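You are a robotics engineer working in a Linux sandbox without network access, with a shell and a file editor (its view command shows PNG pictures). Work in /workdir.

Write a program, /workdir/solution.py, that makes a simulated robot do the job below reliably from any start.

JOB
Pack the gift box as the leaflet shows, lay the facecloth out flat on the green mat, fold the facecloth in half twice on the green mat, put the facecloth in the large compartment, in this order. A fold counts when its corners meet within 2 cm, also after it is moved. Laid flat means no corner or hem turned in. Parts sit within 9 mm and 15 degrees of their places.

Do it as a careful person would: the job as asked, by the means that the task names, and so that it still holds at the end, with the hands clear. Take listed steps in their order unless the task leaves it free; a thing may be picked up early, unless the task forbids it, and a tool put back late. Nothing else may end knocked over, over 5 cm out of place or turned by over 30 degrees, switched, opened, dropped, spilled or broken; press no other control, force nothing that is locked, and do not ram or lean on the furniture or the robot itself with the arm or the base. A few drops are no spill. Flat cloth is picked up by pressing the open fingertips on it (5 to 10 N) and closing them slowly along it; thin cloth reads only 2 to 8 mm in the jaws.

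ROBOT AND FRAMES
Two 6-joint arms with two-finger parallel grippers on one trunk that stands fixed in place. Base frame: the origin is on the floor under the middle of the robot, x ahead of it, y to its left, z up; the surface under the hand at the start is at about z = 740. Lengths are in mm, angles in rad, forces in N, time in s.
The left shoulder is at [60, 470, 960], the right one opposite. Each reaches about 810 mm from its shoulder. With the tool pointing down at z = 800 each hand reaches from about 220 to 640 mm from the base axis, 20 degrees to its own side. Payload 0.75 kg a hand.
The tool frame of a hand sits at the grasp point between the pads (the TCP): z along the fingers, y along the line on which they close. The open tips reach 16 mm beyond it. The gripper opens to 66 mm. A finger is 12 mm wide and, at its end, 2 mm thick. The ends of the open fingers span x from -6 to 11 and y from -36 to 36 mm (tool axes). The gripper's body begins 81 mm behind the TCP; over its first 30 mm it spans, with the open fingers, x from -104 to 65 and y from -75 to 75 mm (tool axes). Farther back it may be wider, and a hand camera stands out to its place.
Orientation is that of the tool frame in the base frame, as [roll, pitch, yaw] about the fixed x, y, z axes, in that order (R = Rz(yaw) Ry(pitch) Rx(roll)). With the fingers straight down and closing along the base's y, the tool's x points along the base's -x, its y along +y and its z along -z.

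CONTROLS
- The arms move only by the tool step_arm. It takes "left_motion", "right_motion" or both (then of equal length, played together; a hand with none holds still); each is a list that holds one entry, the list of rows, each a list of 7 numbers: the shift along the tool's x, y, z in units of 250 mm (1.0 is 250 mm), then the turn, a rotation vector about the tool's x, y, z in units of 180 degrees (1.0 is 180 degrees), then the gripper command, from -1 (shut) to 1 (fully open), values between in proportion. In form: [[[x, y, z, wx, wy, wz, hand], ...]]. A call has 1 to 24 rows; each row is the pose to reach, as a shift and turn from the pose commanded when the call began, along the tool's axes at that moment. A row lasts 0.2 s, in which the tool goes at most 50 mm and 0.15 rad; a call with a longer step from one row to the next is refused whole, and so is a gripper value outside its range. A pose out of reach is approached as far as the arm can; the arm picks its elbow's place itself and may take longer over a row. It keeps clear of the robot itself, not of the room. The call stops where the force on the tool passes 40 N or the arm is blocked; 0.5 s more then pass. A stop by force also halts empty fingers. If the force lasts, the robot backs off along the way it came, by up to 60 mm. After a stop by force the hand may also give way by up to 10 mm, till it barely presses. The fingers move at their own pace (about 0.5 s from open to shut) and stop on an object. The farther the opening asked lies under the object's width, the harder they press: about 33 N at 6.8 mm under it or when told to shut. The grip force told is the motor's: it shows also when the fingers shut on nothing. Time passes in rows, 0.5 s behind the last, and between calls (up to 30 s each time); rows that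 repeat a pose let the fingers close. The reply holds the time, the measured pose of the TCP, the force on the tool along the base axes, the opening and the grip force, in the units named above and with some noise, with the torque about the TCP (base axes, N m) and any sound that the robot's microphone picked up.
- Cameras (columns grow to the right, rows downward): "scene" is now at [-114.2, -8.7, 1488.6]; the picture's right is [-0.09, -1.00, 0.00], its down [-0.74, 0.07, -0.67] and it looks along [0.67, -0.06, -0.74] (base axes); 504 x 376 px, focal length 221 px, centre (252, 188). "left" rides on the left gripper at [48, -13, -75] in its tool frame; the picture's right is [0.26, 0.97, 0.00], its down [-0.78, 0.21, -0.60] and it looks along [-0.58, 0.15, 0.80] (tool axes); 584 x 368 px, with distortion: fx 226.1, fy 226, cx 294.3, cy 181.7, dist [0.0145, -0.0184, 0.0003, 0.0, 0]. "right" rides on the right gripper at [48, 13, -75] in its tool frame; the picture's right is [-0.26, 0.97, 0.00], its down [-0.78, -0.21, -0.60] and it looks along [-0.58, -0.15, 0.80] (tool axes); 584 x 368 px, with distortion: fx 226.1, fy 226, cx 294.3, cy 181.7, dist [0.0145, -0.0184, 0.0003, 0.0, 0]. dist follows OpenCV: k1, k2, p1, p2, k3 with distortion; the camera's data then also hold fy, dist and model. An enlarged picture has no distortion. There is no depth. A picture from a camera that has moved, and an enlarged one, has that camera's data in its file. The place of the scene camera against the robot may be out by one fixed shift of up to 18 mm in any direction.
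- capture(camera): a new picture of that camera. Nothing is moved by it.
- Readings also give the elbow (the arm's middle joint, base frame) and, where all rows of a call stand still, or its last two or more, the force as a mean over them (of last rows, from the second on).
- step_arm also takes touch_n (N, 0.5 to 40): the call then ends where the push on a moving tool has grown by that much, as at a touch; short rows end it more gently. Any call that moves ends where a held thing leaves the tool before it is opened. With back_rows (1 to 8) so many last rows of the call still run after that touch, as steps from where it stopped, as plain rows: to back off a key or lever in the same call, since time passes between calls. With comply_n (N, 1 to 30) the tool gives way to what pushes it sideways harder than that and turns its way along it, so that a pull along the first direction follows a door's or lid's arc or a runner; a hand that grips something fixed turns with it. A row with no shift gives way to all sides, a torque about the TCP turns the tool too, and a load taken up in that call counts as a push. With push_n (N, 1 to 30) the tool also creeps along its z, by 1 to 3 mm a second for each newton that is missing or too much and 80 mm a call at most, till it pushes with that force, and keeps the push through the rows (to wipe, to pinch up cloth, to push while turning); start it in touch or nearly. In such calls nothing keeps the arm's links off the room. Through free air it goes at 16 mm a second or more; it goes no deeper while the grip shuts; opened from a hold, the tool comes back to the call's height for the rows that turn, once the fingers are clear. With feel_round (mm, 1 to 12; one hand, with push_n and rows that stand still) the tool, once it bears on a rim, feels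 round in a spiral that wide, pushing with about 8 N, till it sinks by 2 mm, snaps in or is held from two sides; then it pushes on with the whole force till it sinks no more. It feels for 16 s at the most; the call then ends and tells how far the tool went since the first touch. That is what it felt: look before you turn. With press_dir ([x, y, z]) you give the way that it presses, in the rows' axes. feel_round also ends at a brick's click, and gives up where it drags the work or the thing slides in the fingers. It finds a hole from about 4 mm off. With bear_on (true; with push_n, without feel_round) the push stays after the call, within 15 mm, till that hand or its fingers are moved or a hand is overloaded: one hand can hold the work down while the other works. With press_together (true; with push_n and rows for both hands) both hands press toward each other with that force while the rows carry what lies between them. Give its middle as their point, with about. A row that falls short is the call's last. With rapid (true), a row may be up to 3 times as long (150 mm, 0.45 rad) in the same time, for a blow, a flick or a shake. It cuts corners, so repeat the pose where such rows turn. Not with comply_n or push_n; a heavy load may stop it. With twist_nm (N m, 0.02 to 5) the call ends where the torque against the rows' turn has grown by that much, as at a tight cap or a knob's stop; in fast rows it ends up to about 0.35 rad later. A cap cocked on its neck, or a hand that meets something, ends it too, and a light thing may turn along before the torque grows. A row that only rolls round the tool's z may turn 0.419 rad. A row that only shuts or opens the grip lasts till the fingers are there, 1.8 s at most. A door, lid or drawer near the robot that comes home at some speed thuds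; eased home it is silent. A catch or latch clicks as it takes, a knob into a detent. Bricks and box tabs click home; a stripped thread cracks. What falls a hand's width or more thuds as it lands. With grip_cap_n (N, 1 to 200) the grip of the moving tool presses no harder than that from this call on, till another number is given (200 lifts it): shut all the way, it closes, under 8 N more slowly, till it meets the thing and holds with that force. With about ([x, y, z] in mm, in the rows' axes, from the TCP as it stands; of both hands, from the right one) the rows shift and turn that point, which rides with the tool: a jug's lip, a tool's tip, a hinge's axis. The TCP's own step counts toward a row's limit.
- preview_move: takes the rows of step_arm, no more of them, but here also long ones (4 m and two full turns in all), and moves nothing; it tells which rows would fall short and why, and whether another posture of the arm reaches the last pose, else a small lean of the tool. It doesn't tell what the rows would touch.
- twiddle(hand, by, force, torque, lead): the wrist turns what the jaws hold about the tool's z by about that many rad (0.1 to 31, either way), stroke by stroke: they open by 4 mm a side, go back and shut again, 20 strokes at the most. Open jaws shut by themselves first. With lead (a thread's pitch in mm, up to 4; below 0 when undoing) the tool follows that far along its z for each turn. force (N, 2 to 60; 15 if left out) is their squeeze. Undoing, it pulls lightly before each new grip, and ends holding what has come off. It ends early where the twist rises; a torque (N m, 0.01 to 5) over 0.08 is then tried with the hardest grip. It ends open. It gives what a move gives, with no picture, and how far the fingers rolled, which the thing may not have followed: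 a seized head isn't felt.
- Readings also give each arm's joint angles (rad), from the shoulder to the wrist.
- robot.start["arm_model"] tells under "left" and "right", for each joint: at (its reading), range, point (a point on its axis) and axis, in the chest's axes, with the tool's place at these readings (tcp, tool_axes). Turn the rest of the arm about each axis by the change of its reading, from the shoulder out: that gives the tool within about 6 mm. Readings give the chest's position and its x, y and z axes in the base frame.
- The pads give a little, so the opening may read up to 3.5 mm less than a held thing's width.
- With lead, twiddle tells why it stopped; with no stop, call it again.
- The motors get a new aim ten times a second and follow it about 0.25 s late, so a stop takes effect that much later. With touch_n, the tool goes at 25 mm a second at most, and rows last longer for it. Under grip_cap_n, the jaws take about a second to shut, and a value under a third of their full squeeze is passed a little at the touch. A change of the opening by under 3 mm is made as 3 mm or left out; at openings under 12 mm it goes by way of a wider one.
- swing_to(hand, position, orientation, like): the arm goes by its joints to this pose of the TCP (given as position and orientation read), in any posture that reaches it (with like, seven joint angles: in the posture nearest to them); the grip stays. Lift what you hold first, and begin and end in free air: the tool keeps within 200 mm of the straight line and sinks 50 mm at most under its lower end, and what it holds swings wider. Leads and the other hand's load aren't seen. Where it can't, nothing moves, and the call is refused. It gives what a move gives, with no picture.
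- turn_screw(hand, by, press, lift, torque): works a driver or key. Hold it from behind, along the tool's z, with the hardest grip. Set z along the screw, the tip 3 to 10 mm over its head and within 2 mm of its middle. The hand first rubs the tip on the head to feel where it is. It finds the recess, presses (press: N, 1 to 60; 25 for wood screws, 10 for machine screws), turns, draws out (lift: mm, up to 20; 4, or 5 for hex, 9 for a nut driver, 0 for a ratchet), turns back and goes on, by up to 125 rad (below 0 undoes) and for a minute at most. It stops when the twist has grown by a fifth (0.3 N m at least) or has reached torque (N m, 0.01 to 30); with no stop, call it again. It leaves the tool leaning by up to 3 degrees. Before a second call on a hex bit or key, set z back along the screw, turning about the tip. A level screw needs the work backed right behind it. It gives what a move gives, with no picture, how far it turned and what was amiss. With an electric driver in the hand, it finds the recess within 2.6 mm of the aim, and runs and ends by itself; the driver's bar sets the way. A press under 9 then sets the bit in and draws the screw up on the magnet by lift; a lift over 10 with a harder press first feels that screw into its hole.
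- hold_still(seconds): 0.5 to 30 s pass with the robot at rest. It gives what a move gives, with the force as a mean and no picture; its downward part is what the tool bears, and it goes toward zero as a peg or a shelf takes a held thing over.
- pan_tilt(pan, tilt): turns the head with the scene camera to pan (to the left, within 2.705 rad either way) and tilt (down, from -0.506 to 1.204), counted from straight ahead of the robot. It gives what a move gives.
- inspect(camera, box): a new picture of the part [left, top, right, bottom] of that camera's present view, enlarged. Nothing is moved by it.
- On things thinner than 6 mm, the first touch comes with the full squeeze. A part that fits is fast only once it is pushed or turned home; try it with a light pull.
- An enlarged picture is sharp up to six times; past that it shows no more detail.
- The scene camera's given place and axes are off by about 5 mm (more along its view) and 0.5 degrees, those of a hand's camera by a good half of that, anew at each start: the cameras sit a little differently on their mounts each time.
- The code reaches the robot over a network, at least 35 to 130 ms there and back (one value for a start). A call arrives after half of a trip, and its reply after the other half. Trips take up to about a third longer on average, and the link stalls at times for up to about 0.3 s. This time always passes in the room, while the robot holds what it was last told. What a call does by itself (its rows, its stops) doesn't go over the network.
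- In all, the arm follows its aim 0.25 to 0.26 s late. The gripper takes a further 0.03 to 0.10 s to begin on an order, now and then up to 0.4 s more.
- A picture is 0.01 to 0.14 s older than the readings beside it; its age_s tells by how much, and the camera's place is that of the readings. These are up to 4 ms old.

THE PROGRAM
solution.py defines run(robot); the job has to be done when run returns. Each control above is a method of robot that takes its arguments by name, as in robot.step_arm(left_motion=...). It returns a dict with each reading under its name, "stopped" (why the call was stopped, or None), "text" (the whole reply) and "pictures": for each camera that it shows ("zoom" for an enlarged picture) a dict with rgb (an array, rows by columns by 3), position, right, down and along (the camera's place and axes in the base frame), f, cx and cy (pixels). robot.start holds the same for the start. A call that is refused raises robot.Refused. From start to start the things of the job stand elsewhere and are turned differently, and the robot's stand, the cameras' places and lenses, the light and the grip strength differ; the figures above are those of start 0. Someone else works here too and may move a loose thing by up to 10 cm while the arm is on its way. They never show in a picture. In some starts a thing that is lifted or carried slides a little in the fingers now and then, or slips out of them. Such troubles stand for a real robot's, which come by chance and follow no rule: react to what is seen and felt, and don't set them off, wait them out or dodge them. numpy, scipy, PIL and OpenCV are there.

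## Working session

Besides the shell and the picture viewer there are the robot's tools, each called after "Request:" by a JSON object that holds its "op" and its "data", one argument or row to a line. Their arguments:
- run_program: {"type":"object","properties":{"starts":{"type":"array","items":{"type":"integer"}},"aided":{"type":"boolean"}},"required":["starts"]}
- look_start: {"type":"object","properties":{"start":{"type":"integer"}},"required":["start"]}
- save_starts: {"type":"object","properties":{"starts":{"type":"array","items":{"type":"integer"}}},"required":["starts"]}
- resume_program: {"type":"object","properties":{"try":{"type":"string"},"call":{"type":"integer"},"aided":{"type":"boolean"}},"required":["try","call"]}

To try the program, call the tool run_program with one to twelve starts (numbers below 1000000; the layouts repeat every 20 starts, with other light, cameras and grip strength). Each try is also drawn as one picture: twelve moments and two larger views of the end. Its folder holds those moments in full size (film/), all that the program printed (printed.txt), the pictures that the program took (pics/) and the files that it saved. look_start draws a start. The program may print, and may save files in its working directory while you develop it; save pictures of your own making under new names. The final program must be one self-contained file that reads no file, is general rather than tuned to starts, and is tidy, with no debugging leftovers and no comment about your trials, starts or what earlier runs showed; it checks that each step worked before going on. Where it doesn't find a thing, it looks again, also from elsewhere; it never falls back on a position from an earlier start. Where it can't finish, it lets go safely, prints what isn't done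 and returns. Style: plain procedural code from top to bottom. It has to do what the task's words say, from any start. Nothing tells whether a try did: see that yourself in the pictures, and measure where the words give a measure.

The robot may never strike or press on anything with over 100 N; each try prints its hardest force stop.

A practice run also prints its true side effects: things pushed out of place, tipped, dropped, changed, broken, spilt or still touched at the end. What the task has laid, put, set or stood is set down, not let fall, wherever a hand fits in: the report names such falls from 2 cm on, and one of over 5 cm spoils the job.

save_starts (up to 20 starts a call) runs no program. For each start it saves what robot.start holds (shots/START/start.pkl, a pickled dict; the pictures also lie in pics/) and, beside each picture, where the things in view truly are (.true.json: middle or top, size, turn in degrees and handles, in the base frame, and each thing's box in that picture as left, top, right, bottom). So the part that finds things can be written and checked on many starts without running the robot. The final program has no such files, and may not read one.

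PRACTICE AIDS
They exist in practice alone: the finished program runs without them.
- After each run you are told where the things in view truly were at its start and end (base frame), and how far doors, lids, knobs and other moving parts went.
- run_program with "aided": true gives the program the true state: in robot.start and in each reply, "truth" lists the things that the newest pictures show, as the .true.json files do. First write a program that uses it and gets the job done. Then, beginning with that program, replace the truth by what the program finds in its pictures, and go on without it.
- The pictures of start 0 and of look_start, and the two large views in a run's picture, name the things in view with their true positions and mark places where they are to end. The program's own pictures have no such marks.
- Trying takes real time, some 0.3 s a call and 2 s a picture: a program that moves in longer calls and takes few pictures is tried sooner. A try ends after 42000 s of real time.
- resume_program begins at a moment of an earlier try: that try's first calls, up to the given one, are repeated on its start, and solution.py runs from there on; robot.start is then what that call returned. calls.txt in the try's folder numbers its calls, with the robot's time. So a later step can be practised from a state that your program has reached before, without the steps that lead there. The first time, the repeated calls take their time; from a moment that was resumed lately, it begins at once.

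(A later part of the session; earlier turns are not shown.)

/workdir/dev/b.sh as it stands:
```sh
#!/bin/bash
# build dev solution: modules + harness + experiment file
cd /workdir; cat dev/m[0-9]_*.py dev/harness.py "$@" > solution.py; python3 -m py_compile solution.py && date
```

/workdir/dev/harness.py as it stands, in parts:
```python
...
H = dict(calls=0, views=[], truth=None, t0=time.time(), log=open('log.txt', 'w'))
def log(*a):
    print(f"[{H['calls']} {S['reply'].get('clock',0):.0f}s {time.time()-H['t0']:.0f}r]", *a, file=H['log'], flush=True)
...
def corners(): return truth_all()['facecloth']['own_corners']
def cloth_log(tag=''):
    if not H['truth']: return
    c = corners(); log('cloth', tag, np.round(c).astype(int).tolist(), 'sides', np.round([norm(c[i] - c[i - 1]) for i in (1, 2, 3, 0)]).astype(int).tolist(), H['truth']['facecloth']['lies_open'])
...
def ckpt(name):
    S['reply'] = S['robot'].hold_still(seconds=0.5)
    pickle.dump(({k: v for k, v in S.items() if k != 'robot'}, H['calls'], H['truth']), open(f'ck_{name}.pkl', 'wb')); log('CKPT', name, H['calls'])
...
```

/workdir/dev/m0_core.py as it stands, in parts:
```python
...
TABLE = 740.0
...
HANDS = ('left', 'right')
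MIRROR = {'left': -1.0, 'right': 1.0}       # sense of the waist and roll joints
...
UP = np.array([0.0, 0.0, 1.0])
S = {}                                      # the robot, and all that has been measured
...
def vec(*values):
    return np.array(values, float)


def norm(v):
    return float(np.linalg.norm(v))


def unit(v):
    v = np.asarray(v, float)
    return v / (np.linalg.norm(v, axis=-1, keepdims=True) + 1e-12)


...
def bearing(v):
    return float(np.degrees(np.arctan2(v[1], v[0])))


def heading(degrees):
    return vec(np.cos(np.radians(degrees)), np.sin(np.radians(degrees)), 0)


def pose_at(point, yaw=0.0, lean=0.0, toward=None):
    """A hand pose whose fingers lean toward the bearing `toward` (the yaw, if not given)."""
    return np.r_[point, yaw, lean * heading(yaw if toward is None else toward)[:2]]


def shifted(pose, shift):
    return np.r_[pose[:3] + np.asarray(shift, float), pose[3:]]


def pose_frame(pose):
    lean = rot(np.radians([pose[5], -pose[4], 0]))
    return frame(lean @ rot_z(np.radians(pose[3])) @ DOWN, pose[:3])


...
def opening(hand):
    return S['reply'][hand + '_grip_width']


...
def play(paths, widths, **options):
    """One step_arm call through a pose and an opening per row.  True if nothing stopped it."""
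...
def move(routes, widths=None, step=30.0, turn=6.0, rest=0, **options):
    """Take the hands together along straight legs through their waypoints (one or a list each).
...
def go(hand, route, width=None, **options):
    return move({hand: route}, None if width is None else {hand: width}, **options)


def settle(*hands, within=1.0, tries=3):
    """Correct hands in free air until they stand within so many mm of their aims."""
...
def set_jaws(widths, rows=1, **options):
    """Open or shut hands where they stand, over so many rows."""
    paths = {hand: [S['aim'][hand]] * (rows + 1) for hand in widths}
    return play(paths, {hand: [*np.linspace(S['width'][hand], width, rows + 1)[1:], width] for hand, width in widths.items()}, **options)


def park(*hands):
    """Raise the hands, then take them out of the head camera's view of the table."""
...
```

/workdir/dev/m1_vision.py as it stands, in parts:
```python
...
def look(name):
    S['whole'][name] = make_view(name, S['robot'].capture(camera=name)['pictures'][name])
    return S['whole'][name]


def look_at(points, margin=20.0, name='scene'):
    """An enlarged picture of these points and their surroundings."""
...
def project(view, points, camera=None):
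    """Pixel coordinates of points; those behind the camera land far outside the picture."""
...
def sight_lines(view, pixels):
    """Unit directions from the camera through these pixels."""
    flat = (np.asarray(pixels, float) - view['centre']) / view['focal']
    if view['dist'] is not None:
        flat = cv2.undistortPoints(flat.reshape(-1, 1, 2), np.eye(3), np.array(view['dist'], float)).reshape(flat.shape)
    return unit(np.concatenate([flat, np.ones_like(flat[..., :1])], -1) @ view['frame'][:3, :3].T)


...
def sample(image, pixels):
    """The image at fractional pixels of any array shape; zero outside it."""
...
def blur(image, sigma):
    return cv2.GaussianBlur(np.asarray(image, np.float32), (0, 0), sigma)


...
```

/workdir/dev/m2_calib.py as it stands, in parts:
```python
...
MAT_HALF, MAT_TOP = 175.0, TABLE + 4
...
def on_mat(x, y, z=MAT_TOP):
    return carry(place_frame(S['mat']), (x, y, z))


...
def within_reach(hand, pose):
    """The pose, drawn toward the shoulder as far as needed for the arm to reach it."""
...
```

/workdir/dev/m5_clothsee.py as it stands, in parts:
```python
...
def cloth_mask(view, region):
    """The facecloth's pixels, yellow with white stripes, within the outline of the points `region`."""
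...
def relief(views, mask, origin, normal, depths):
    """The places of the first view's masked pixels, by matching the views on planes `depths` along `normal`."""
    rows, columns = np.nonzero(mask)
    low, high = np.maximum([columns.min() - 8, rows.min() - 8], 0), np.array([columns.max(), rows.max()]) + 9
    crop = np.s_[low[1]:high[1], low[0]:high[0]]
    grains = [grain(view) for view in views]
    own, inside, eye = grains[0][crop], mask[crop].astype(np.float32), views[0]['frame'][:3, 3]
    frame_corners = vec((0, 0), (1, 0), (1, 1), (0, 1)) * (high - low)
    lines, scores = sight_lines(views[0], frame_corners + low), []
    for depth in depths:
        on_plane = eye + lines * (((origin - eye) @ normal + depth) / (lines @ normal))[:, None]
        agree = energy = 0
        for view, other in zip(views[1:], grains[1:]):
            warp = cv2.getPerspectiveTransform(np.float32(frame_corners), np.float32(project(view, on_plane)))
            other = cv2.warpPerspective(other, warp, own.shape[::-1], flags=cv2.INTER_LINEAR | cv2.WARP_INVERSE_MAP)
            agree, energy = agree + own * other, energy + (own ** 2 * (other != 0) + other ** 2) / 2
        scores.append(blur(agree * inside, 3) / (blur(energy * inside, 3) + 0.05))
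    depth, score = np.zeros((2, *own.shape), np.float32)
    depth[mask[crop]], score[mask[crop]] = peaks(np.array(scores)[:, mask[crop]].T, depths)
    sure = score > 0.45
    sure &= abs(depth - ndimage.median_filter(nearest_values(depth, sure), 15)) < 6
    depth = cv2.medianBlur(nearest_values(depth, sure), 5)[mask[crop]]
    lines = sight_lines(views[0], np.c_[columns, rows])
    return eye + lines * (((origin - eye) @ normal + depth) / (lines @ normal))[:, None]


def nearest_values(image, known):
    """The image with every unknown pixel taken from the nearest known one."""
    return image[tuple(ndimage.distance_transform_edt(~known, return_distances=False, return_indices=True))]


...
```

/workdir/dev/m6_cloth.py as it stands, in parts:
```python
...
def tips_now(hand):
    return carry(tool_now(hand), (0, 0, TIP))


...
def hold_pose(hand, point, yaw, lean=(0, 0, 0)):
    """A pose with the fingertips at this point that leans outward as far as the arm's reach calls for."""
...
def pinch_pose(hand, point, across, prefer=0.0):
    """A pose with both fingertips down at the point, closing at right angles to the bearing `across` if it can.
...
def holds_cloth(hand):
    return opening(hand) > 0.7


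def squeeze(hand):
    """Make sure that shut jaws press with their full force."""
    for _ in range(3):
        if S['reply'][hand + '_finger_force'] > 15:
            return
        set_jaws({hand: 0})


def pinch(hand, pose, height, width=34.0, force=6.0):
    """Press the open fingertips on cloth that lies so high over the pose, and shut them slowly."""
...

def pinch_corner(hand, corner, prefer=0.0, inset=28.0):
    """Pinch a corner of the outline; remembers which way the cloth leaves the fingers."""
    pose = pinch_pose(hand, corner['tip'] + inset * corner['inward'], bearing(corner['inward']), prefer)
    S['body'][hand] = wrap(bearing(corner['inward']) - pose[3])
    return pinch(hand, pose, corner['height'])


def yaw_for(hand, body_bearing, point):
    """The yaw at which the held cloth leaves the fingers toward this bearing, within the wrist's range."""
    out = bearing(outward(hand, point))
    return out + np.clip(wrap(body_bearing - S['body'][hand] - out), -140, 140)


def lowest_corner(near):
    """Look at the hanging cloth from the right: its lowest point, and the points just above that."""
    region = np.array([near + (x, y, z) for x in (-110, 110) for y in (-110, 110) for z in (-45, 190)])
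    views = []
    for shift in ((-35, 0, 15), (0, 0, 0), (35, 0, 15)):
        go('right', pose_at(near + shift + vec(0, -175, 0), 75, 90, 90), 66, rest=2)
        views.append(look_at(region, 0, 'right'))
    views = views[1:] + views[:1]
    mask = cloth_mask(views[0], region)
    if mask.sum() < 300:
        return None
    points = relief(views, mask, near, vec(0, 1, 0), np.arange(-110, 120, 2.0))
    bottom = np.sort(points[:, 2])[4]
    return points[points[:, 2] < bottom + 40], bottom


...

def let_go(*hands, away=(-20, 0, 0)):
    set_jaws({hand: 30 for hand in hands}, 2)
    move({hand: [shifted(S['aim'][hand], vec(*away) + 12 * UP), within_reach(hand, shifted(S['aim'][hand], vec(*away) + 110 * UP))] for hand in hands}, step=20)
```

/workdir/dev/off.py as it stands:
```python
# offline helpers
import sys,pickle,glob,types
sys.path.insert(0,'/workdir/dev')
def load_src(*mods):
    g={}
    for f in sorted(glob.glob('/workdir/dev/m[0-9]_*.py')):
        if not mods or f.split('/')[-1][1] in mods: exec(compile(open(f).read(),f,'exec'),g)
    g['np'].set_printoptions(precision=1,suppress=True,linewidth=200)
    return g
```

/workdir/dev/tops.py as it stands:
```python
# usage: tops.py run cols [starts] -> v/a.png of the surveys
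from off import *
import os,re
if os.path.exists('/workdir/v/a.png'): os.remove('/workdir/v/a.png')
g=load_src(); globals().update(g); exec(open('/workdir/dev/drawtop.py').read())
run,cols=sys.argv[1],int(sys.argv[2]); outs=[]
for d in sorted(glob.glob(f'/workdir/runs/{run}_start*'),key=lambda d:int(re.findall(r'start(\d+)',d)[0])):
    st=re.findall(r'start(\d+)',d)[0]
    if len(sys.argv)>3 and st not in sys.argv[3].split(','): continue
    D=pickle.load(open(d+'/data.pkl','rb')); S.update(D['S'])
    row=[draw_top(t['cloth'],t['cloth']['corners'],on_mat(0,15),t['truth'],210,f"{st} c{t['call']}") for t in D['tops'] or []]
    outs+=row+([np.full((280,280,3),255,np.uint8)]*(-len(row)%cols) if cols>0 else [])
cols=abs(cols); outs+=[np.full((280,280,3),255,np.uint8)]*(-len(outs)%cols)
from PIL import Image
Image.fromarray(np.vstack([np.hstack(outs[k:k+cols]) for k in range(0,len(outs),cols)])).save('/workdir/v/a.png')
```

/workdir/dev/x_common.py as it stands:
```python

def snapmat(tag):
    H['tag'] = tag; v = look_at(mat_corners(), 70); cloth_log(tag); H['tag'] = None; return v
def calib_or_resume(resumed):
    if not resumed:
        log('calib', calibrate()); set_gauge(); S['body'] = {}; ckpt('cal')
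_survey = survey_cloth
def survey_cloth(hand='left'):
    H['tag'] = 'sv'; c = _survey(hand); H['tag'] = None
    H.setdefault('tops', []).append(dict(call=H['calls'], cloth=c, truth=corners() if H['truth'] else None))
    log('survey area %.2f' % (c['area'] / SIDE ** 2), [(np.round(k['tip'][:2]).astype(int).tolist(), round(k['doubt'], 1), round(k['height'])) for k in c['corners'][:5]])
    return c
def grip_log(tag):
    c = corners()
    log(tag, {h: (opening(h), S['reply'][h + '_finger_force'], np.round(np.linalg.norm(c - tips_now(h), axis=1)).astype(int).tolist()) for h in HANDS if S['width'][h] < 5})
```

View /workdir/v/a.png

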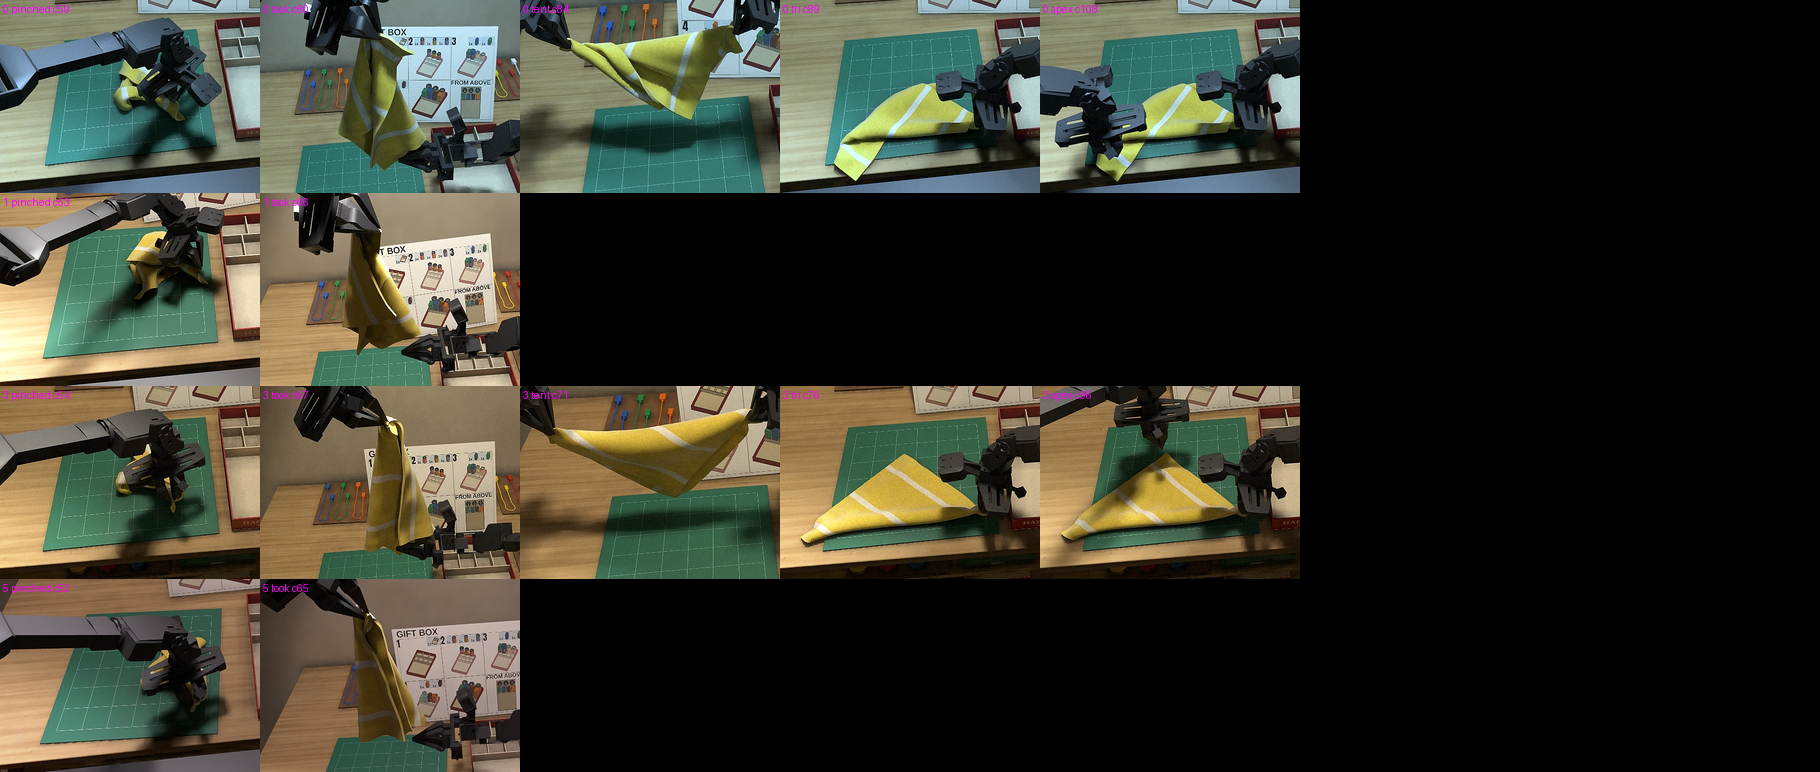

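```bash
cd /workdir; cat > dev/t9.py <<'EOF'
from off import *
g=load_src(); globals().update(g)
from PIL import Image
outs=[]
for st in (1,3,5):
    D=pickle.load(open(f'/workdir/runs/009_start{st}/data.pkl','rb')); S.update(D['S'])
    es=[v for v in D['views'] if v['tag']=='air'][-3:]; vs=[es[k]['view'] for k in (1,2,0)]
    near = vec(S['box'][0] - 85, S['mat'][1] - 100, TABLE + 150)
    region = np.array([near + (x, y, z) for x in (-110, 110) for y in (-110, 110) for z in (-45, 190)])
    m=cloth_mask(vs[0],region); pts=relief(vs,m,near,vec(0,1,0),np.arange(-110,120,2.0))
    im=vs[0]['rgb'].copy(); d=np.zeros(m.shape); d[m]=pts[:,1]-near[1]
    c=cv2.applyColorMap(np.clip(128+d*1.1,0,255).astype(np.uint8),cv2.COLORMAP_TURBO)[...,::-1].copy(); c[~m]=im[~m]//2
    for t in es[1]['truth']['facecloth']['own_corners']: cv2.circle(c,tuple(np.round(project(vs[0],t)).astype(int)),3,(255,0,255))
    k=np.argsort(pts[:,2])[4]; print(near,pts[k],es[1]['truth']['facecloth']['own_corners'][1], vs[0]['frame'][:3,3], im.shape)
    outs.append(cv2.resize(np.vstack([im,c]),(500,640)))
Image.fromarray(np.hstack(outs)).save('/workdir/v/b.png')
EOF
cd dev; python3 t9.py
```

```text
[368.4  31.3 890. ] [389.7 -40.8 938.5] [416.   70.6 955. ] [ 344.  -218.8  846.8] (372, 584, 3)
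[413.1  29.  890. ] [483.   40.4 909. ] [485.   43.9 907. ] [ 384.9 -228.3  840.2] (372, 584, 3)
[364.9 129.  890. ] [438.9 137.2 917.9] [441.3 145.  917. ] [ 340.6 -123.8  841.3] (372, 584, 3)
```

View /workdir/v/b.png

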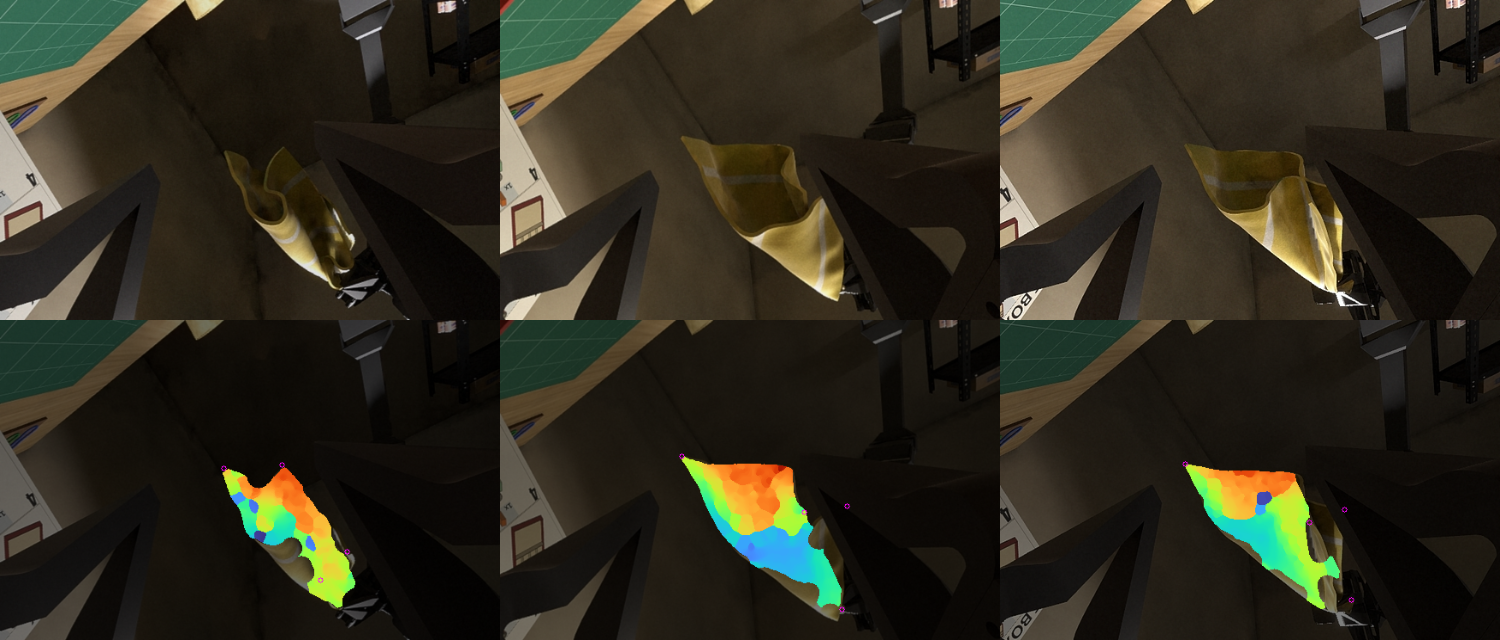

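```bash
cd /workdir; grep CKPT runs/009_start3/log.txt; sed -n '86,96p' runs/009_start3/calls.txt | cut -c1-200; cat > dev/x4.py <<'EOF'
def peek(tag):
    H['tag'] = tag; look_at([tips_now('left') + (x, y, 0) for x in (-45, 45) for y in (-45, 45)], 0, 'left'); H['tag'] = None
def jaw(tag):
    r = S['reply']; log(tag, 'w', opening('left'), 'f', r['left_finger_force'], 'F', r['left_ft_force'], 'tipz %.1f' % (tips_now('left')[2] - MAT_TOP))
def trial(n, corner, angle, width, inset, mode, force):
    hand = 'left'
    pose = pinch_pose(hand, corner['tip'] + inset * corner['inward'], bearing(corner['inward']) + angle)
    log('TRIAL', n, angle, width, inset, mode, force, 'pose', pose, 'inward', bearing(corner['inward']))
    above = shifted(pose, 50 * UP)
    go(hand, [within_reach(hand, shifted(above, 60 * UP)), above], width, step=40, turn=7.5)
    settle(hand, within=2, tries=1)
    go(hand, shifted(pose, 9 * UP), step=14); jaw('low')
    down = (pose_frame(pose)[:3, :3].T @ -UP).tolist()
    if mode == 'push':
        widths = [width] * 3 + [*np.linspace(width, 9, 6)[1:]]
        play({hand: [S['aim'][hand]] * len(widths)}, {hand: widths}, push_n=force, press_dir=down); jaw('pushed'); log(S['reply']['text'][:150].replace('\n', '|'))
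        peek(f'a{n}')
        play({hand: [S['aim'][hand]]}, {hand: [0]})
    else:
        go(hand, shifted(pose, -force * UP), step=5); jaw('pressed'); peek(f'a{n}')
        widths = [*np.linspace(width, 9, 6)[1:], 0]
        play({hand: [S['aim'][hand]] * len(widths)}, {hand: widths})
    jaw('shut'); peek(f'b{n}')
    go(hand, shifted(pose, 70 * UP), step=14); jaw('lifted'); peek(f'c{n}'); grip_log('lifted')
    go(hand, shifted(pose, 8 * UP), step=20)
    set_jaws({hand: width}); go(hand, shifted(pose, 110 * UP)); park('left')
def experiment(resumed):
    for n, t in enumerate([(0, 34, 28, 'push', 6), (0, 34, 28, 'pos', 3), (90, 50, 34, 'pos', 3), (0, 50, 36, 'pos', 3), (0, 34, 28, 'pos', 8), (90, 36, 26, 'pos', 3)]):
        cloth = survey_cloth(); held = tips_now('right')
        options = [c for c in cloth['corners'] if 180 < norm(c['tip'] - held) < 290]
        trial(n, options[0], *t)
EOF
dev/b.sh dev/x_common.py dev/x4.py
```

```text
[39 73s 61r] CKPT cal 39
[77 139s 247r] CKPT tri 77
86 149.3 s step_arm
87 150.7 s step_arm
88 159.0 s step_arm
89 160.6 s step_arm
90 161.6 s step_arm
91 162.8 s step_arm
92 164.7 s step_arm
93 165.8 s step_arm
94 166.8 s step_arm
95 167.9 s step_arm
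96 168.0 s inspect
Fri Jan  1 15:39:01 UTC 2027
```

Request:
{"op": "resume_program", "data": {
  "try": "009_start3",
  "call": 77,
  "aided": true
}}

```text
start 3: the program ran to its end; ended at 313 s after 120 calls; force stops 0; side effects: face towel is still touched; picture: runs/010_start3/film.png
truly, at the start (base frame, mm): gift box middle [501.0, -175.0, 760.0], turned -90.0 degrees; squid can middle [601.0, -353.0, 790.0], turned -120.0 degrees; meat loaf can middle [387.0, -356.0, 790.0], turned -44.0 degrees; bean can middle [501.0, -353.0, 790.0], turned -40.0 degrees; soap pack middle [473.0, -478.0, 790.0], turned -32.0 degrees; candle pack middle [369.0, -467.0, 801.0], turned -40.0 degrees; coffee pack middle [630.0, -443.0, 791.0], turned -88.0 degrees; biscuit pack middle [563.0, -525.0, 790.0], turned -93.0 degrees; facecloth middle [492.0, 94.0, 766.0], its own corners [[484.0, 163.0, 755.0], [526.0, 101.0, 746.0], [553.0, 146.0, 759.0], [365.0, 34.0, 751.0]], 23% lying open; green mat top [498.0, 132.0, 744.0], turned -89.0 degrees; large compartment top [434.0, -175.0, 743.0], turned -90.0 degrees; green mat middle [498.0, 132.0, 742.0], turned -89.0 degrees; gift goods board middle [501.0, -395.0, 743.0], turned -90.0 degrees
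truly, at the end (base frame, mm): gift box middle [501.0, -175.0, 760.0], turned -90.0 degrees; squid can middle [601.0, -353.0, 790.0], turned -120.0 degrees; meat loaf can middle [387.0, -356.0, 790.0], turned -44.0 degrees; bean can middle [501.0, -353.0, 790.0], turned -40.0 degrees; soap pack middle [473.0, -478.0, 790.0], turned -32.0 degrees; candle pack middle [369.0, -467.0, 801.0], turned -40.0 degrees; coffee pack middle [630.0, -443.0, 791.0], turned -88.0 degrees; facecloth middle [435.0, 149.0, 758.0], its own corners [[568.0, 150.0, 752.0], [371.0, -39.0, 760.0], [479.0, 176.0, 747.0], [469.0, 301.0, 748.0]], 42% lying open; green mat top [498.0, 132.0, 744.0], turned -89.0 degrees; large compartment top [434.0, -175.0, 743.0], turned -90.0 degrees; green mat middle [498.0, 132.0, 742.0], turned -89.0 degrees; gift goods board middle [501.0, -395.0, 743.0], turned -90.0 degrees; gift leaflet middle [810.0, -63.0, 873.0], turned -87.0 degrees
```

```bash
cd /workdir; d=$(ls -d runs/010*); echo $d; grep -vE "survey" $d/log.txt | sed "s/, 'right'.*//" | cut -c1-200; python3 dev/sheet.py 010 '[abc]\d' 300 6
```

```text
runs/010_start3
[77 139s 193r] resumed /workdir/runs/009_start3/ck_tri.pkl
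[84 145s 213r] TRIAL 0 0 34 28 push 6 pose [530.  158.4 760.   -0.8   0.   -0. ] inward 179.21058866179646
[87 150s 224r] low w 33.9 f 0.0 F [0.7, -0.6, 1.7] tipz 8.9
[88 150s 232r] STOP step_arm stopped in row 8 (left hand): the held thing left the tool; the commanded pose is now the measured one
[88 153s 232r] pushed w 12.1 f 0.0 F [4.5, -3.4, 1.3] tipz 5.2
[88 153s 232r] clock: 152.9|left_position: [531.3, 154.5, 762.8]|left_orientation: [3.129, 0.033, 3.063]|left_ft_force: [4.5, -3.4, 1.3]|left_mean force: [-4.89, 2.8
[90 154s 238r] shut w 3.9 f 32.4 F [3.0, -3.0, -1.7] tipz 8.0
[92 156s 246r] lifted w 3.9 f 32.8 F [-1.5, -3.1, -4.8] tipz 82.0
[93 156s 247r] lifted {'left': (3.9, 32.8, [29, 254, 80, 250])
[105 172s 301r] TRIAL 1 0 34 28 pos 3 pose [533.5 145.  760.    6.9   0.    0. ] inward -173.08598860873923
[107 176s 312r] low w 33.8 f 0.0 F [0.8, -1.4, 1.4] tipz 8.1
[108 178s 315r] pressed w 33.6 f 0.2 F [-4.8, 2.7, 8.2] tipz 1.4
[110 184s 332r] shut w 5.2 f 6.4 F [-2.8, 1.0, 8.7] tipz 1.4
[112 186s 339r] lifted w 5.1 f 6.4 F [-0.1, -2.1, -3.4] tipz 68.1
[113 186s 339r] lifted {'left': (5.1, 6.4, [31, 248, 67, 229])
[124 201s 379r] TRIAL 2 90 50 34 pos 3 pose [483.5 166.6 760.  -57.9   0.   -0. ] inward -147.8791589778435
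[127 207s 395r] low w 50.2 f 0.0 F [0.2, -0.1, 1.8] tipz 10.1
[128 208s 401r] pressed w 50.4 f 0.4 F [-8.9, 6.1, 10.8] tipz 6.6
[130 215s 433r] shut w 8.8 f 16.5 F [-3.2, -0.8, 13.6] tipz 6.0
[132 217s 442r] lifted w 8.4 f 15.1 F [-0.7, -1.6, -3.5] tipz 73.0
[133 217s 443r] lifted {'left': (8.4, 15.1, [78, 243, 27, 168])
[144 232s 490r] TRIAL 3 0 50 36 pos 3 pose [460.9 209.  760.   21.2   0.    0. ] inward -158.81955228128237
[147 237s 503r] low w 50.3 f 0.1 F [0.0, 0.7, 4.5] tipz 10.7
[148 238s 509r] pressed w 50.0 f 0.1 F [-7.2, 4.4, 17.7] tipz 7.2
[150 241s 526r] shut w 8.6 f 33.3 F [1.4, -2.2, 14.5] tipz 7.3
[152 243s 541r] lifted w 8.1 f 31.8 F [0.6, -1.1, -2.4] tipz 71.6
[153 243s 542r] lifted {'left': (8.1, 31.8, [126, 272, 71, 108])
[164 258s 596r] TRIAL 4 0 34 28 pos 8 pose [528.1 164.5 760.   -1.1   0.   -0. ] inward 178.91839248785195
[167 263s 610r] low w 33.9 f 0.0 F [-0.3, 1.5, 2.1] tipz 8.3
[168 265s 615r] pressed w 33.9 f 0.1 F [-10.8, 7.2, 13.9] tipz 4.1
[170 271s 653r] shut w 8.5 f 8.4 F [-4.1, 2.3, 13.7] tipz 4.0
[172 273s 663r] lifted w 3.9 f 32.4 F [-0.1, -2.2, -3.7] tipz 69.8
[173 273s 664r] lifted {'left': (3.9, 32.4, [31, 255, 80, 165])
[184 288s 715r] TRIAL 5 90 36 26 pos 3 pose [497.8 183.6 760.  -49.8   0.   -0. ] inward -139.78028278121093
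[187 294s 729r] low w 36.1 f 0.0 F [-2.7, 2.1, 5.6] tipz 10.8
[188 295s 734r] pressed w 36.1 f 0.0 F [-8.5, 6.8, 16.3] tipz 7.9
[190 303s 770r] shut w 6.8 f 8.3 F [-4.3, 1.8, 14.4] tipz 7.3
[192 305s 780r] lifted w 5.5 f 4.2 F [0.0, -0.5, -4.3] tipz 69.2
[193 305s 780r] lifted {'left': (5.5, 4.2, [83, 264, 67, 136])
[197 313s 809r] end
(1800, 573)
```

View /workdir/v/a.png

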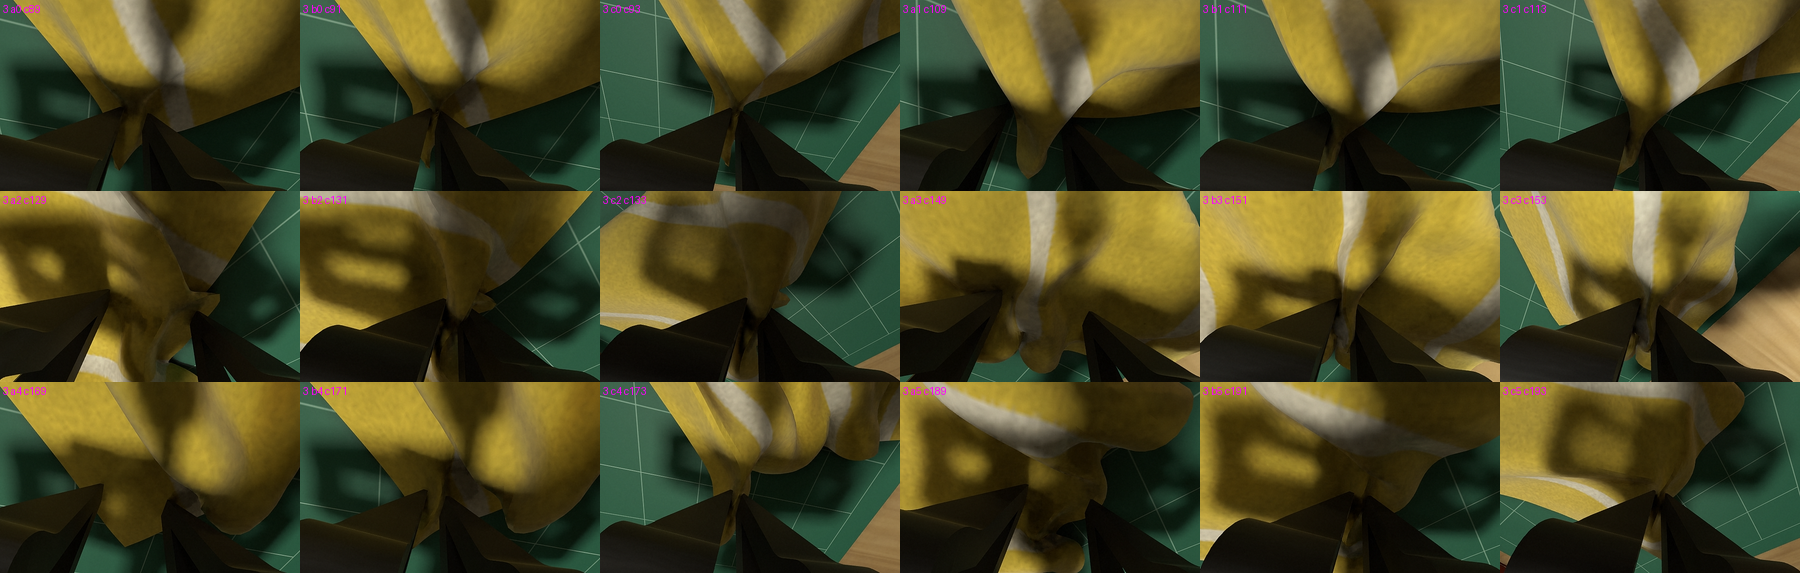

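```bash
cd /workdir/dev
python3 - <<'EOF'
s=open('m5_clothsee.py').read()
s=s.replace("""        scores.append(blur(agree * inside, 3) / (blur(energy * inside, 3) + 0.05))
""","""        scores.append(sum(share * blur(agree * inside, sigma) / (blur(energy * inside, sigma) + 0.05) for sigma, share in ((2.5, 0.6), (7, 0.4))))
""").replace("sure = score > 0.45","sure = score > 0.4")
s=s.replace("""    sure &= abs(depth - ndimage.median_filter(nearest_values(depth, sure), 15)) < 6
""","""    sure &= abs(depth - ndimage.median_filter(nearest_values(depth, sure), 15)) < 6
    patches = ndimage.label(sure & (ndimage.morphological_gradient(nearest_values(depth, sure), 3) < 8))[0]
    sure = (patches > 0) & (np.bincount(patches.ravel())[patches] > 120)
""")
open('m5_clothsee.py','w').write(s)
s=open('m6_cloth.py').read()
a=s.index('def squeeze(hand)'); b=s.index('def pinch_corner')
s=s[:a]+'''def pinch(hand, pose, height, width=34.0):
    """Press the open fingertips on cloth that lies so high over the pose, shut them slowly and lift a little."""
    above = shifted(pose, (height + 40) * UP)
    go(hand, [within_reach(hand, shifted(above, 60 * UP)), above], width, step=40, turn=7.5)
    settle(hand, within=2, tries=1)
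    go(hand, [shifted(pose, 10 * UP), shifted(pose, -2 * UP)], step=12)
    pressed = S['aim'][hand]
    for _ in range(2):
        widths = [*np.arange(opening(hand) - 8, 8, -8), 0]
        if play({hand: [pressed] * len(widths)}, {hand: widths}):
            break
    log('pinch', opening(hand), S['reply'][hand + '_finger_force'], S['reply'][hand + '_ft_force'], 'tipz', tips_now(hand)[2] - MAT_TOP)
    if S['reply'][hand + '_finger_force'] < 15:
        play({hand: [pressed]}, {hand: [0]}, grip_cap_n=30); log('cap30', opening(hand), S['reply'][hand + '_finger_force'])
        play({hand: [pressed]}, {hand: [0]}, grip_cap_n=200); log('cap200', opening(hand), S['reply'][hand + '_finger_force'])
    go(hand, shifted(pose, 45 * UP), 0, step=12)
    return holds_cloth(hand)


'''+s[b:]
a=s.index('def lowest_corner'); b=s.index('def let_go')
s=s[:a]+'''def side_pose(point, back):
    """The right hand level, camera below, pointing to the left at this point from so far back."""
    return pose_at(point - (0, back, 0), 75, 90, 90)


def block(middle, half_x, half_y, below, above):
    return np.array([middle + (x, y, z) for x in (-half_x, half_x) for y in (-half_y, half_y) for z in (-below, above)])


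def lowest_guess(near):
    """Roughly where the hanging cloth ends, from one picture of the right hand."""
    go('right', side_pose(near, 185), 66, rest=3)
    view = look('right')
    rows, columns = np.nonzero(cloth_mask(view, block(near, 130, 110, 45, 220)))
    if len(rows) < 200:
        return None
    eye, lines = view['frame'][:3, 3], sight_lines(view, np.c_[columns, rows])
    points = eye + lines * (near[1] - eye[1]) / lines[:, 1:2]
    return points[points[:, 2].argmin()]


def lowest_grip(guess):
    """The place to take the hanging cloth's lowest corner, from three close pictures."""
    region, views = block(guess, 55, 60, 20, 85), []
    for shift in ((-28, 0, 25), (0, 0, 12), (28, 0, 25)):
        go('right', side_pose(guess + shift, 165), rest=2)
        views.append(look_at(region, 0, 'right'))
    views = views[1:] + views[:1]
    mask = cloth_mask(views[0], region)
    if mask.sum() < 500:
        return None
    points = relief(views, mask, guess, vec(0, 1, 0), np.arange(-110, 120, 2.0))
    for tip in points[np.argsort(points[:, 2])[5:2000:10]]:
        distance = np.linalg.norm(points - tip, axis=1)
        ring = points[(distance > 20) & (distance < 30)]
        if len(ring) > 120:
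            return tip + 23 * unit(ring.mean(axis=0) - tip)
    return None


def take_lowest_corner():
    """The left hand lifts the cloth clear, and the right one takes the corner that hangs lowest."""
    near = vec(S['box'][0] - 95, S['mat'][1] - 90, TABLE + 150)
    rise, yaw = tips_now('left') * (1, 1, 0) + (MAT_TOP + 200) * UP, S['aim']['left'][3]
    go('left', [hold_pose('left', rise, yaw), hold_pose('left', near + 370 * UP, np.clip(yaw, -120, 20))], step=35)
    go('right', [pose_at(near + vec(0, -230, 110), 60, 30, 90), pose_at(near + vec(0, -195, 40), 75, 80, 90)], 66, step=40, turn=7.5)
    for _ in range(4):
        guess = lowest_guess(near) if holds_cloth('left') else None
        if guess is None:
            return False
        if guess[2] > near[2] + 30 or abs(guess[0] - near[0]) > 35:
            go('left', hold_pose('left', tips_now('left') + near - guess, S['aim']['left'][3]), rest=4)
            guess = lowest_guess(near)
        grip = None if guess is None else lowest_grip(guess)
        H['grip'] = grip; log('grip', guess, grip, corners()[corners()[:, 2].argmin()])
        if grip is None or grip[2] < near[2] - 15 or grip[0] > S['box'][0] - 45:
            continue
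        go('right', side_pose(grip, 90))
        settle('right', within=2, tries=1)
        go('right', side_pose(grip, -4), step=15, rest=1)
        set_jaws({'right': 0}, 3)
        if holds_cloth('right'):
            S['body']['right'] = 0.0
            return holds_cloth('left')
        go('right', side_pose(grip, 100), 66)
    return False


def pair_poses(x, z, span, right_y=-135.0):
    """Both hands' poses for holding the cloth across the mat, `span` apart."""
    points = {'right': on_mat(x, right_y, MAT_TOP + z), 'left': on_mat(x, right_y + span, MAT_TOP + z)}
    return {hand: hold_pose(hand, point, yaw_for(hand, 90 * MIRROR[hand], point), 15 * heading(90 * MIRROR[hand]))
            for hand, point in points.items()}


def top_edge_sag():
    """How far the middle of the cloth's upper edge hangs below the line between the fingertips."""
    left, right = tips_now('left'), tips_now('right')
    region = np.array([tip + (x, 0, z) for tip in (left, right) for x in (-20, 20) for z in (-220, 45)])
    view, drops = look_at(region, 10), np.arange(-40, 200, 2.0)
    plumb = np.array([left + share * (right - left) for share in (0.42, 0.5, 0.58)])[:, None] - drops[:, None] * UP
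    covered = sample(cloth_mask(view, region), project(view, plumb)) > 0.5
    return float(np.median(np.where(covered.any(axis=1), drops[covered.argmax(axis=1)], 0)))


def stretch(span):
    """Raise the cloth between the hands and part them until it hangs taut; returns their distance."""
    start = pair_poses(20, 300, span)
    move({hand: [(S['aim'][hand] + start[hand]) / 2, start[hand]] for hand in HANDS}, step=25, turn=5, rest=3)
    for _ in range(5):
        sag = top_edge_sag()
        slack = min(np.sqrt(span ** 2 + 4.3 * max(0, sag - 8) ** 2) - span, 365 - span)
        log('span', span, 'sag', sag, 'slack', slack)
        if slack < 2 or not all(holds_cloth(hand) for hand in HANDS):
            break
        span += slack
        move(pair_poses(20, 300, span), step=15, rest=2)
    return span


def lay_pair(span, drop, finish):
    """With the cloth stretched between the hands, drag it down onto the mat toward the robot."""
    far = finish + drop - 15
    move(pair_poses(far, drop + 20, span), step=20, rest=3)
    H['tag'] = 'tent'; look_at([tips_now('left'), tips_now('right'), on_mat(0, 0)], 60); cloth_log('tent'); H['tag'] = None
    path = [pair_poses(x, z, span) for x, z in ((far - 15, drop - 25), ((far + finish) / 2, drop / 2), (finish + 25, 35), (finish, 10))]
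    move({hand: [poses[hand] for poses in path] for hand in HANDS}, step=18)
    return all(holds_cloth(hand) for hand in HANDS)


'''+s[b:]
open('m6_cloth.py','w').write(s)
EOF
cat > x3.py <<'EOF'
def experiment(resumed):
    calib_or_resume(resumed)
    snapmat('start')
    cloth = survey_cloth()
    for corner in sorted(cloth['corners'], key=lambda c: -norm(c['tip'] - cloth['middle']))[:2]:
        corner = dict(corner, inward=unit(cloth['middle'] - corner['tip']))
        if pinch_corner('left', corner, inset=16): break
    grip_log('first')
    H['tag'] = 'air'; ok = take_lowest_corner(); log('air', ok, H.get('grip'))
    H['tag'] = 'took'; look_at([tips_now('left'), tips_now('right')], 70); H['tag'] = None; grip_log('took')
    if not ok: return
    span = norm(tips_now('left') - tips_now('right')) * 0.92
    for n in range(3):
        span = stretch(span); grip_log('stretched')
        if span < 275: break
        log('lay', lay_pair(span, 215, -100)); let_go('left'); park('left'); snapmat('tri'); ckpt(f'tri{n}')
        cloth = survey_cloth(); held = tips_now('right')
        options = [c for c in cloth['corners'] if 150 < norm(c['tip'] - held) < 400 and c['tip'][0] > S['mat'][0] - 170]
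        if not options: return log('no apex')
        best = min(options, key=lambda c: c['doubt'] + 3 * (norm(c['tip'] - held) > 290))
        ok = pinch_corner('left', best); grip_log('apex')
        if not ok: return
        span = 215
    log('lay', lay_pair(span, 265, -135)); let_go(*HANDS); park(*HANDS); snapmat('square'); survey_cloth(); ckpt('square')
EOF
sed -i "s/round(k\['doubt'\], 1)/round(float(k['doubt']), 1)/" x_common.py; cd ..; dev/b.sh dev/x_common.py dev/x3.py
```

```text
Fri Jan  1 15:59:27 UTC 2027
```

Request:
{"op": "run_program", "data": {
  "starts": [0,1,3,5],
  "aided": true
}}

```text
start 0: the program ran to its end; ended at 200 s after 123 calls; force stops 0; side effects: none; picture: runs/011_start0/film.png
truly, at the start (base frame, mm): gift box middle [451.0, -225.0, 760.0], turned -90.0 degrees; squid can middle [551.0, -403.0, 790.0], turned -120.0 degrees; meat loaf can middle [382.0, -421.0, 790.0], turned -83.0 degrees; bean can middle [462.0, -380.0, 790.0], turned 61.0 degrees; soap pack middle [494.0, -493.0, 790.0], turned -87.0 degrees; candle pack middle [337.0, -525.0, 801.0], turned -93.0 degrees; coffee pack middle [580.0, -493.0, 791.0], turned -88.0 degrees; biscuit pack middle [429.0, -528.0, 796.0], turned 3.0 degrees; facecloth middle [440.0, 68.0, 768.0], its own corners [[410.0, 137.0, 756.0], [469.0, 82.0, 746.0], [485.0, 137.0, 767.0], [342.0, -16.0, 747.0]], 21% lying open; green mat top [446.0, 97.0, 744.0], turned -89.0 degrees; large compartment top [384.0, -225.0, 743.0], turned -90.0 degrees; green mat middle [446.0, 97.0, 742.0], turned -89.0 degrees; gift goods board middle [451.0, -445.0, 743.0], turned -90.0 degrees
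truly, at the end (base frame, mm): gift box middle [451.0, -225.0, 760.0], turned -90.0 degrees; squid can middle [551.0, -403.0, 790.0], turned -120.0 degrees; meat loaf can middle [382.0, -421.0, 790.0], turned -83.0 degrees; bean can middle [462.0, -380.0, 790.0], turned 61.0 degrees; soap pack middle [494.0, -493.0, 790.0], turned -87.0 degrees; candle pack middle [337.0, -525.0, 801.0], turned -93.0 degrees; coffee pack middle [580.0, -493.0, 791.0], turned -88.0 degrees; biscuit pack middle [429.0, -528.0, 796.0], turned 3.0 degrees; facecloth middle [366.0, 81.0, 752.0], its own corners [[336.0, 220.0, 748.0], [310.0, -29.0, 753.0], [488.0, -44.0, 747.0], [510.0, 141.0, 754.0]], 62% lying open; green mat top [446.0, 97.0, 744.0], turned -89.0 degrees; large compartment top [384.0, -225.0, 743.0], turned -90.0 degrees; green mat middle [446.0, 97.0, 742.0], turned -89.0 degrees; gift goods board middle [451.0, -445.0, 743.0], turned -90.0 degrees

start 1: the program ran to its end; ended at 160 s after 102 calls; force stops 0; side effects: none; picture: runs/011_start1/film.png
truly, at the start (base frame, mm): gift box middle [451.0, -175.0, 760.0], turned -90.0 degrees; squid can middle [551.0, -353.0, 790.0], turned -120.0 degrees; meat loaf can middle [319.0, -369.0, 790.0], turned 129.0 degrees; bean can middle [417.0, -413.0, 790.0], turned 167.0 degrees; soap pack middle [513.0, -437.0, 790.0], turned 15.0 degrees; candle pack middle [455.0, -528.0, 795.0], turned -26.0 degrees; coffee pack middle [580.0, -443.0, 791.0], turned -88.0 degrees; biscuit pack middle [372.0, -530.0, 790.0], turned 26.0 degrees; facecloth middle [493.0, 79.0, 767.0], its own corners [[404.0, 138.0, 747.0], [523.0, 97.0, 746.0], [498.0, 157.0, 763.0], [429.0, -39.0, 747.0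]], 24% lying open; green mat top [456.0, 135.0, 744.0], turned -90.0 degrees; large compartment top [384.0, -175.0, 743.0], turned -90.0 degrees; gift goods board middle [451.0, -395.0, 743.0], turned -90.0 degrees; green mat middle [456.0, 135.0, 742.0], turned -90.0 degrees
truly, at the end (base frame, mm): gift box middle [451.0, -175.0, 760.0], turned -90.0 degrees; squid can middle [551.0, -353.0, 790.0], turned -120.0 degrees; meat loaf can middle [319.0, -369.0, 790.0], turned 129.0 degrees; bean can middle [417.0, -413.0, 790.0], turned 167.0 degrees; soap pack middle [513.0, -437.0, 790.0], turned 15.0 degrees; candle pack middle [455.0, -528.0, 795.0], turned -26.0 degrees; coffee pack middle [580.0, -443.0, 791.0], turned -88.0 degrees; biscuit pack middle [372.0, -530.0, 790.0], turned 26.0 degrees; facecloth middle [338.0, 142.0, 761.0], its own corners [[396.0, 32.0, 747.0], [326.0, -11.0, 750.0], [349.0, 123.0, 753.0], [221.0, 191.0, 746.0]], 30% lying open; green mat top [456.0, 135.0, 744.0], turned -90.0 degrees; large compartment top [384.0, -175.0, 743.0], turned -90.0 degrees; green mat middle [456.0, 135.0, 742.0], turned -90.0 degrees

start 3: the program ran to its end; ended at 207 s after 126 calls; force stops 0; side effects: none; picture: runs/011_start3/film.png
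truly, at the start (base frame, mm): gift box middle [501.0, -175.0, 760.0], turned -90.0 degrees; squid can middle [601.0, -353.0, 790.0], turned -120.0 degrees; meat loaf can middle [387.0, -356.0, 790.0], turned -44.0 degrees; bean can middle [501.0, -353.0, 790.0], turned -40.0 degrees; soap pack middle [473.0, -478.0, 790.0], turned -32.0 degrees; candle pack middle [369.0, -467.0, 801.0], turned -40.0 degrees; coffee pack middle [630.0, -443.0, 791.0], turned -88.0 degrees; biscuit pack middle [563.0, -525.0, 790.0], turned -93.0 degrees; facecloth middle [492.0, 94.0, 766.0], its own corners [[484.0, 163.0, 755.0], [526.0, 101.0, 746.0], [553.0, 146.0, 759.0], [365.0, 34.0, 751.0]], 23% lying open; green mat top [498.0, 132.0, 744.0], turned -89.0 degrees; large compartment top [434.0, -175.0, 743.0], turned -90.0 degrees; green mat middle [498.0, 132.0, 742.0], turned -89.0 degrees; gift goods board middle [501.0, -395.0, 743.0], turned -90.0 degrees
truly, at the end (base frame, mm): gift box middle [501.0, -175.0, 760.0], turned -90.0 degrees; squid can middle [601.0, -353.0, 790.0], turned -120.0 degrees; meat loaf can middle [387.0, -356.0, 790.0], turned -44.0 degrees; bean can middle [501.0, -353.0, 790.0], turned -40.0 degrees; soap pack middle [473.0, -478.0, 790.0], turned -32.0 degrees; candle pack middle [369.0, -467.0, 801.0], turned -40.0 degrees; coffee pack middle [630.0, -443.0, 791.0], turned -88.0 degrees; biscuit pack middle [563.0, -525.0, 790.0], turned -93.0 degrees; facecloth middle [474.0, 110.0, 749.0], its own corners [[335.0, 222.0, 747.0], [320.0, 12.0, 747.0], [602.0, -36.0, 747.0], [607.0, 253.0, 747.0]], 86% lying open; green mat top [498.0, 132.0, 744.0], turned -89.0 degrees; large compartment top [434.0, -175.0, 743.0], turned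 -90.0 degrees

start 5: the program ran to its end; ended at 184 s after 112 calls; force stops 0; side effects: none; picture: runs/011_start5/film.png
truly, at the start (base frame, mm): gift box middle [451.0, -125.0, 760.0], turned -90.0 degrees; squid can middle [551.0, -303.0, 790.0], turned -120.0 degrees; meat loaf can middle [308.0, -327.0, 790.0], turned 1.0 degrees; bean can middle [451.0, -303.0, 790.0], turned -40.0 degrees; soap pack middle [407.0, -479.0, 784.0], turned -112.0 degrees; candle pack middle [321.0, -411.0, 801.0], turned -161.0 degrees; coffee pack middle [580.0, -393.0, 791.0], turned -88.0 degrees; biscuit pack middle [429.0, -384.0, 796.0], turned -68.0 degrees; facecloth middle [417.0, 147.0, 767.0], its own corners [[412.0, 219.0, 760.0], [452.0, 153.0, 746.0], [485.0, 192.0, 764.0], [286.0, 95.0, 751.0]], 22% lying open; green mat top [441.0, 228.0, 744.0], turned -93.0 degrees; large compartment top [384.0, -125.0, 743.0], turned -90.0 degrees; gift goods board middle [451.0, -345.0, 743.0], turned -90.0 degrees; green mat middle [441.0, 228.0, 742.0], turned -93.0 degrees
truly, at the end (base frame, mm): gift box middle [451.0, -125.0, 760.0], turned -90.0 degrees; squid can middle [551.0, -303.0, 790.0], turned -120.0 degrees; meat loaf can middle [308.0, -327.0, 790.0], turned 1.0 degrees; bean can middle [451.0, -303.0, 790.0], turned -40.0 degrees; soap pack middle [407.0, -479.0, 784.0], turned -112.0 degrees; candle pack middle [321.0, -411.0, 801.0], turned -161.0 degrees; coffee pack middle [580.0, -393.0, 791.0], turned -88.0 degrees; biscuit pack middle [429.0, -384.0, 796.0], turned -68.0 degrees; facecloth middle [374.0, 200.0, 749.0], its own corners [[292.0, 341.0, 749.0], [211.0, 117.0, 721.0], [475.0, 40.0, 743.0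], [524.0, 322.0, 747.0]], 83% lying open; green mat top [441.0, 228.0, 744.0], turned -93.0 degrees; large compartment top [384.0, -125.0, 743.0], turned -90.0 degrees
```

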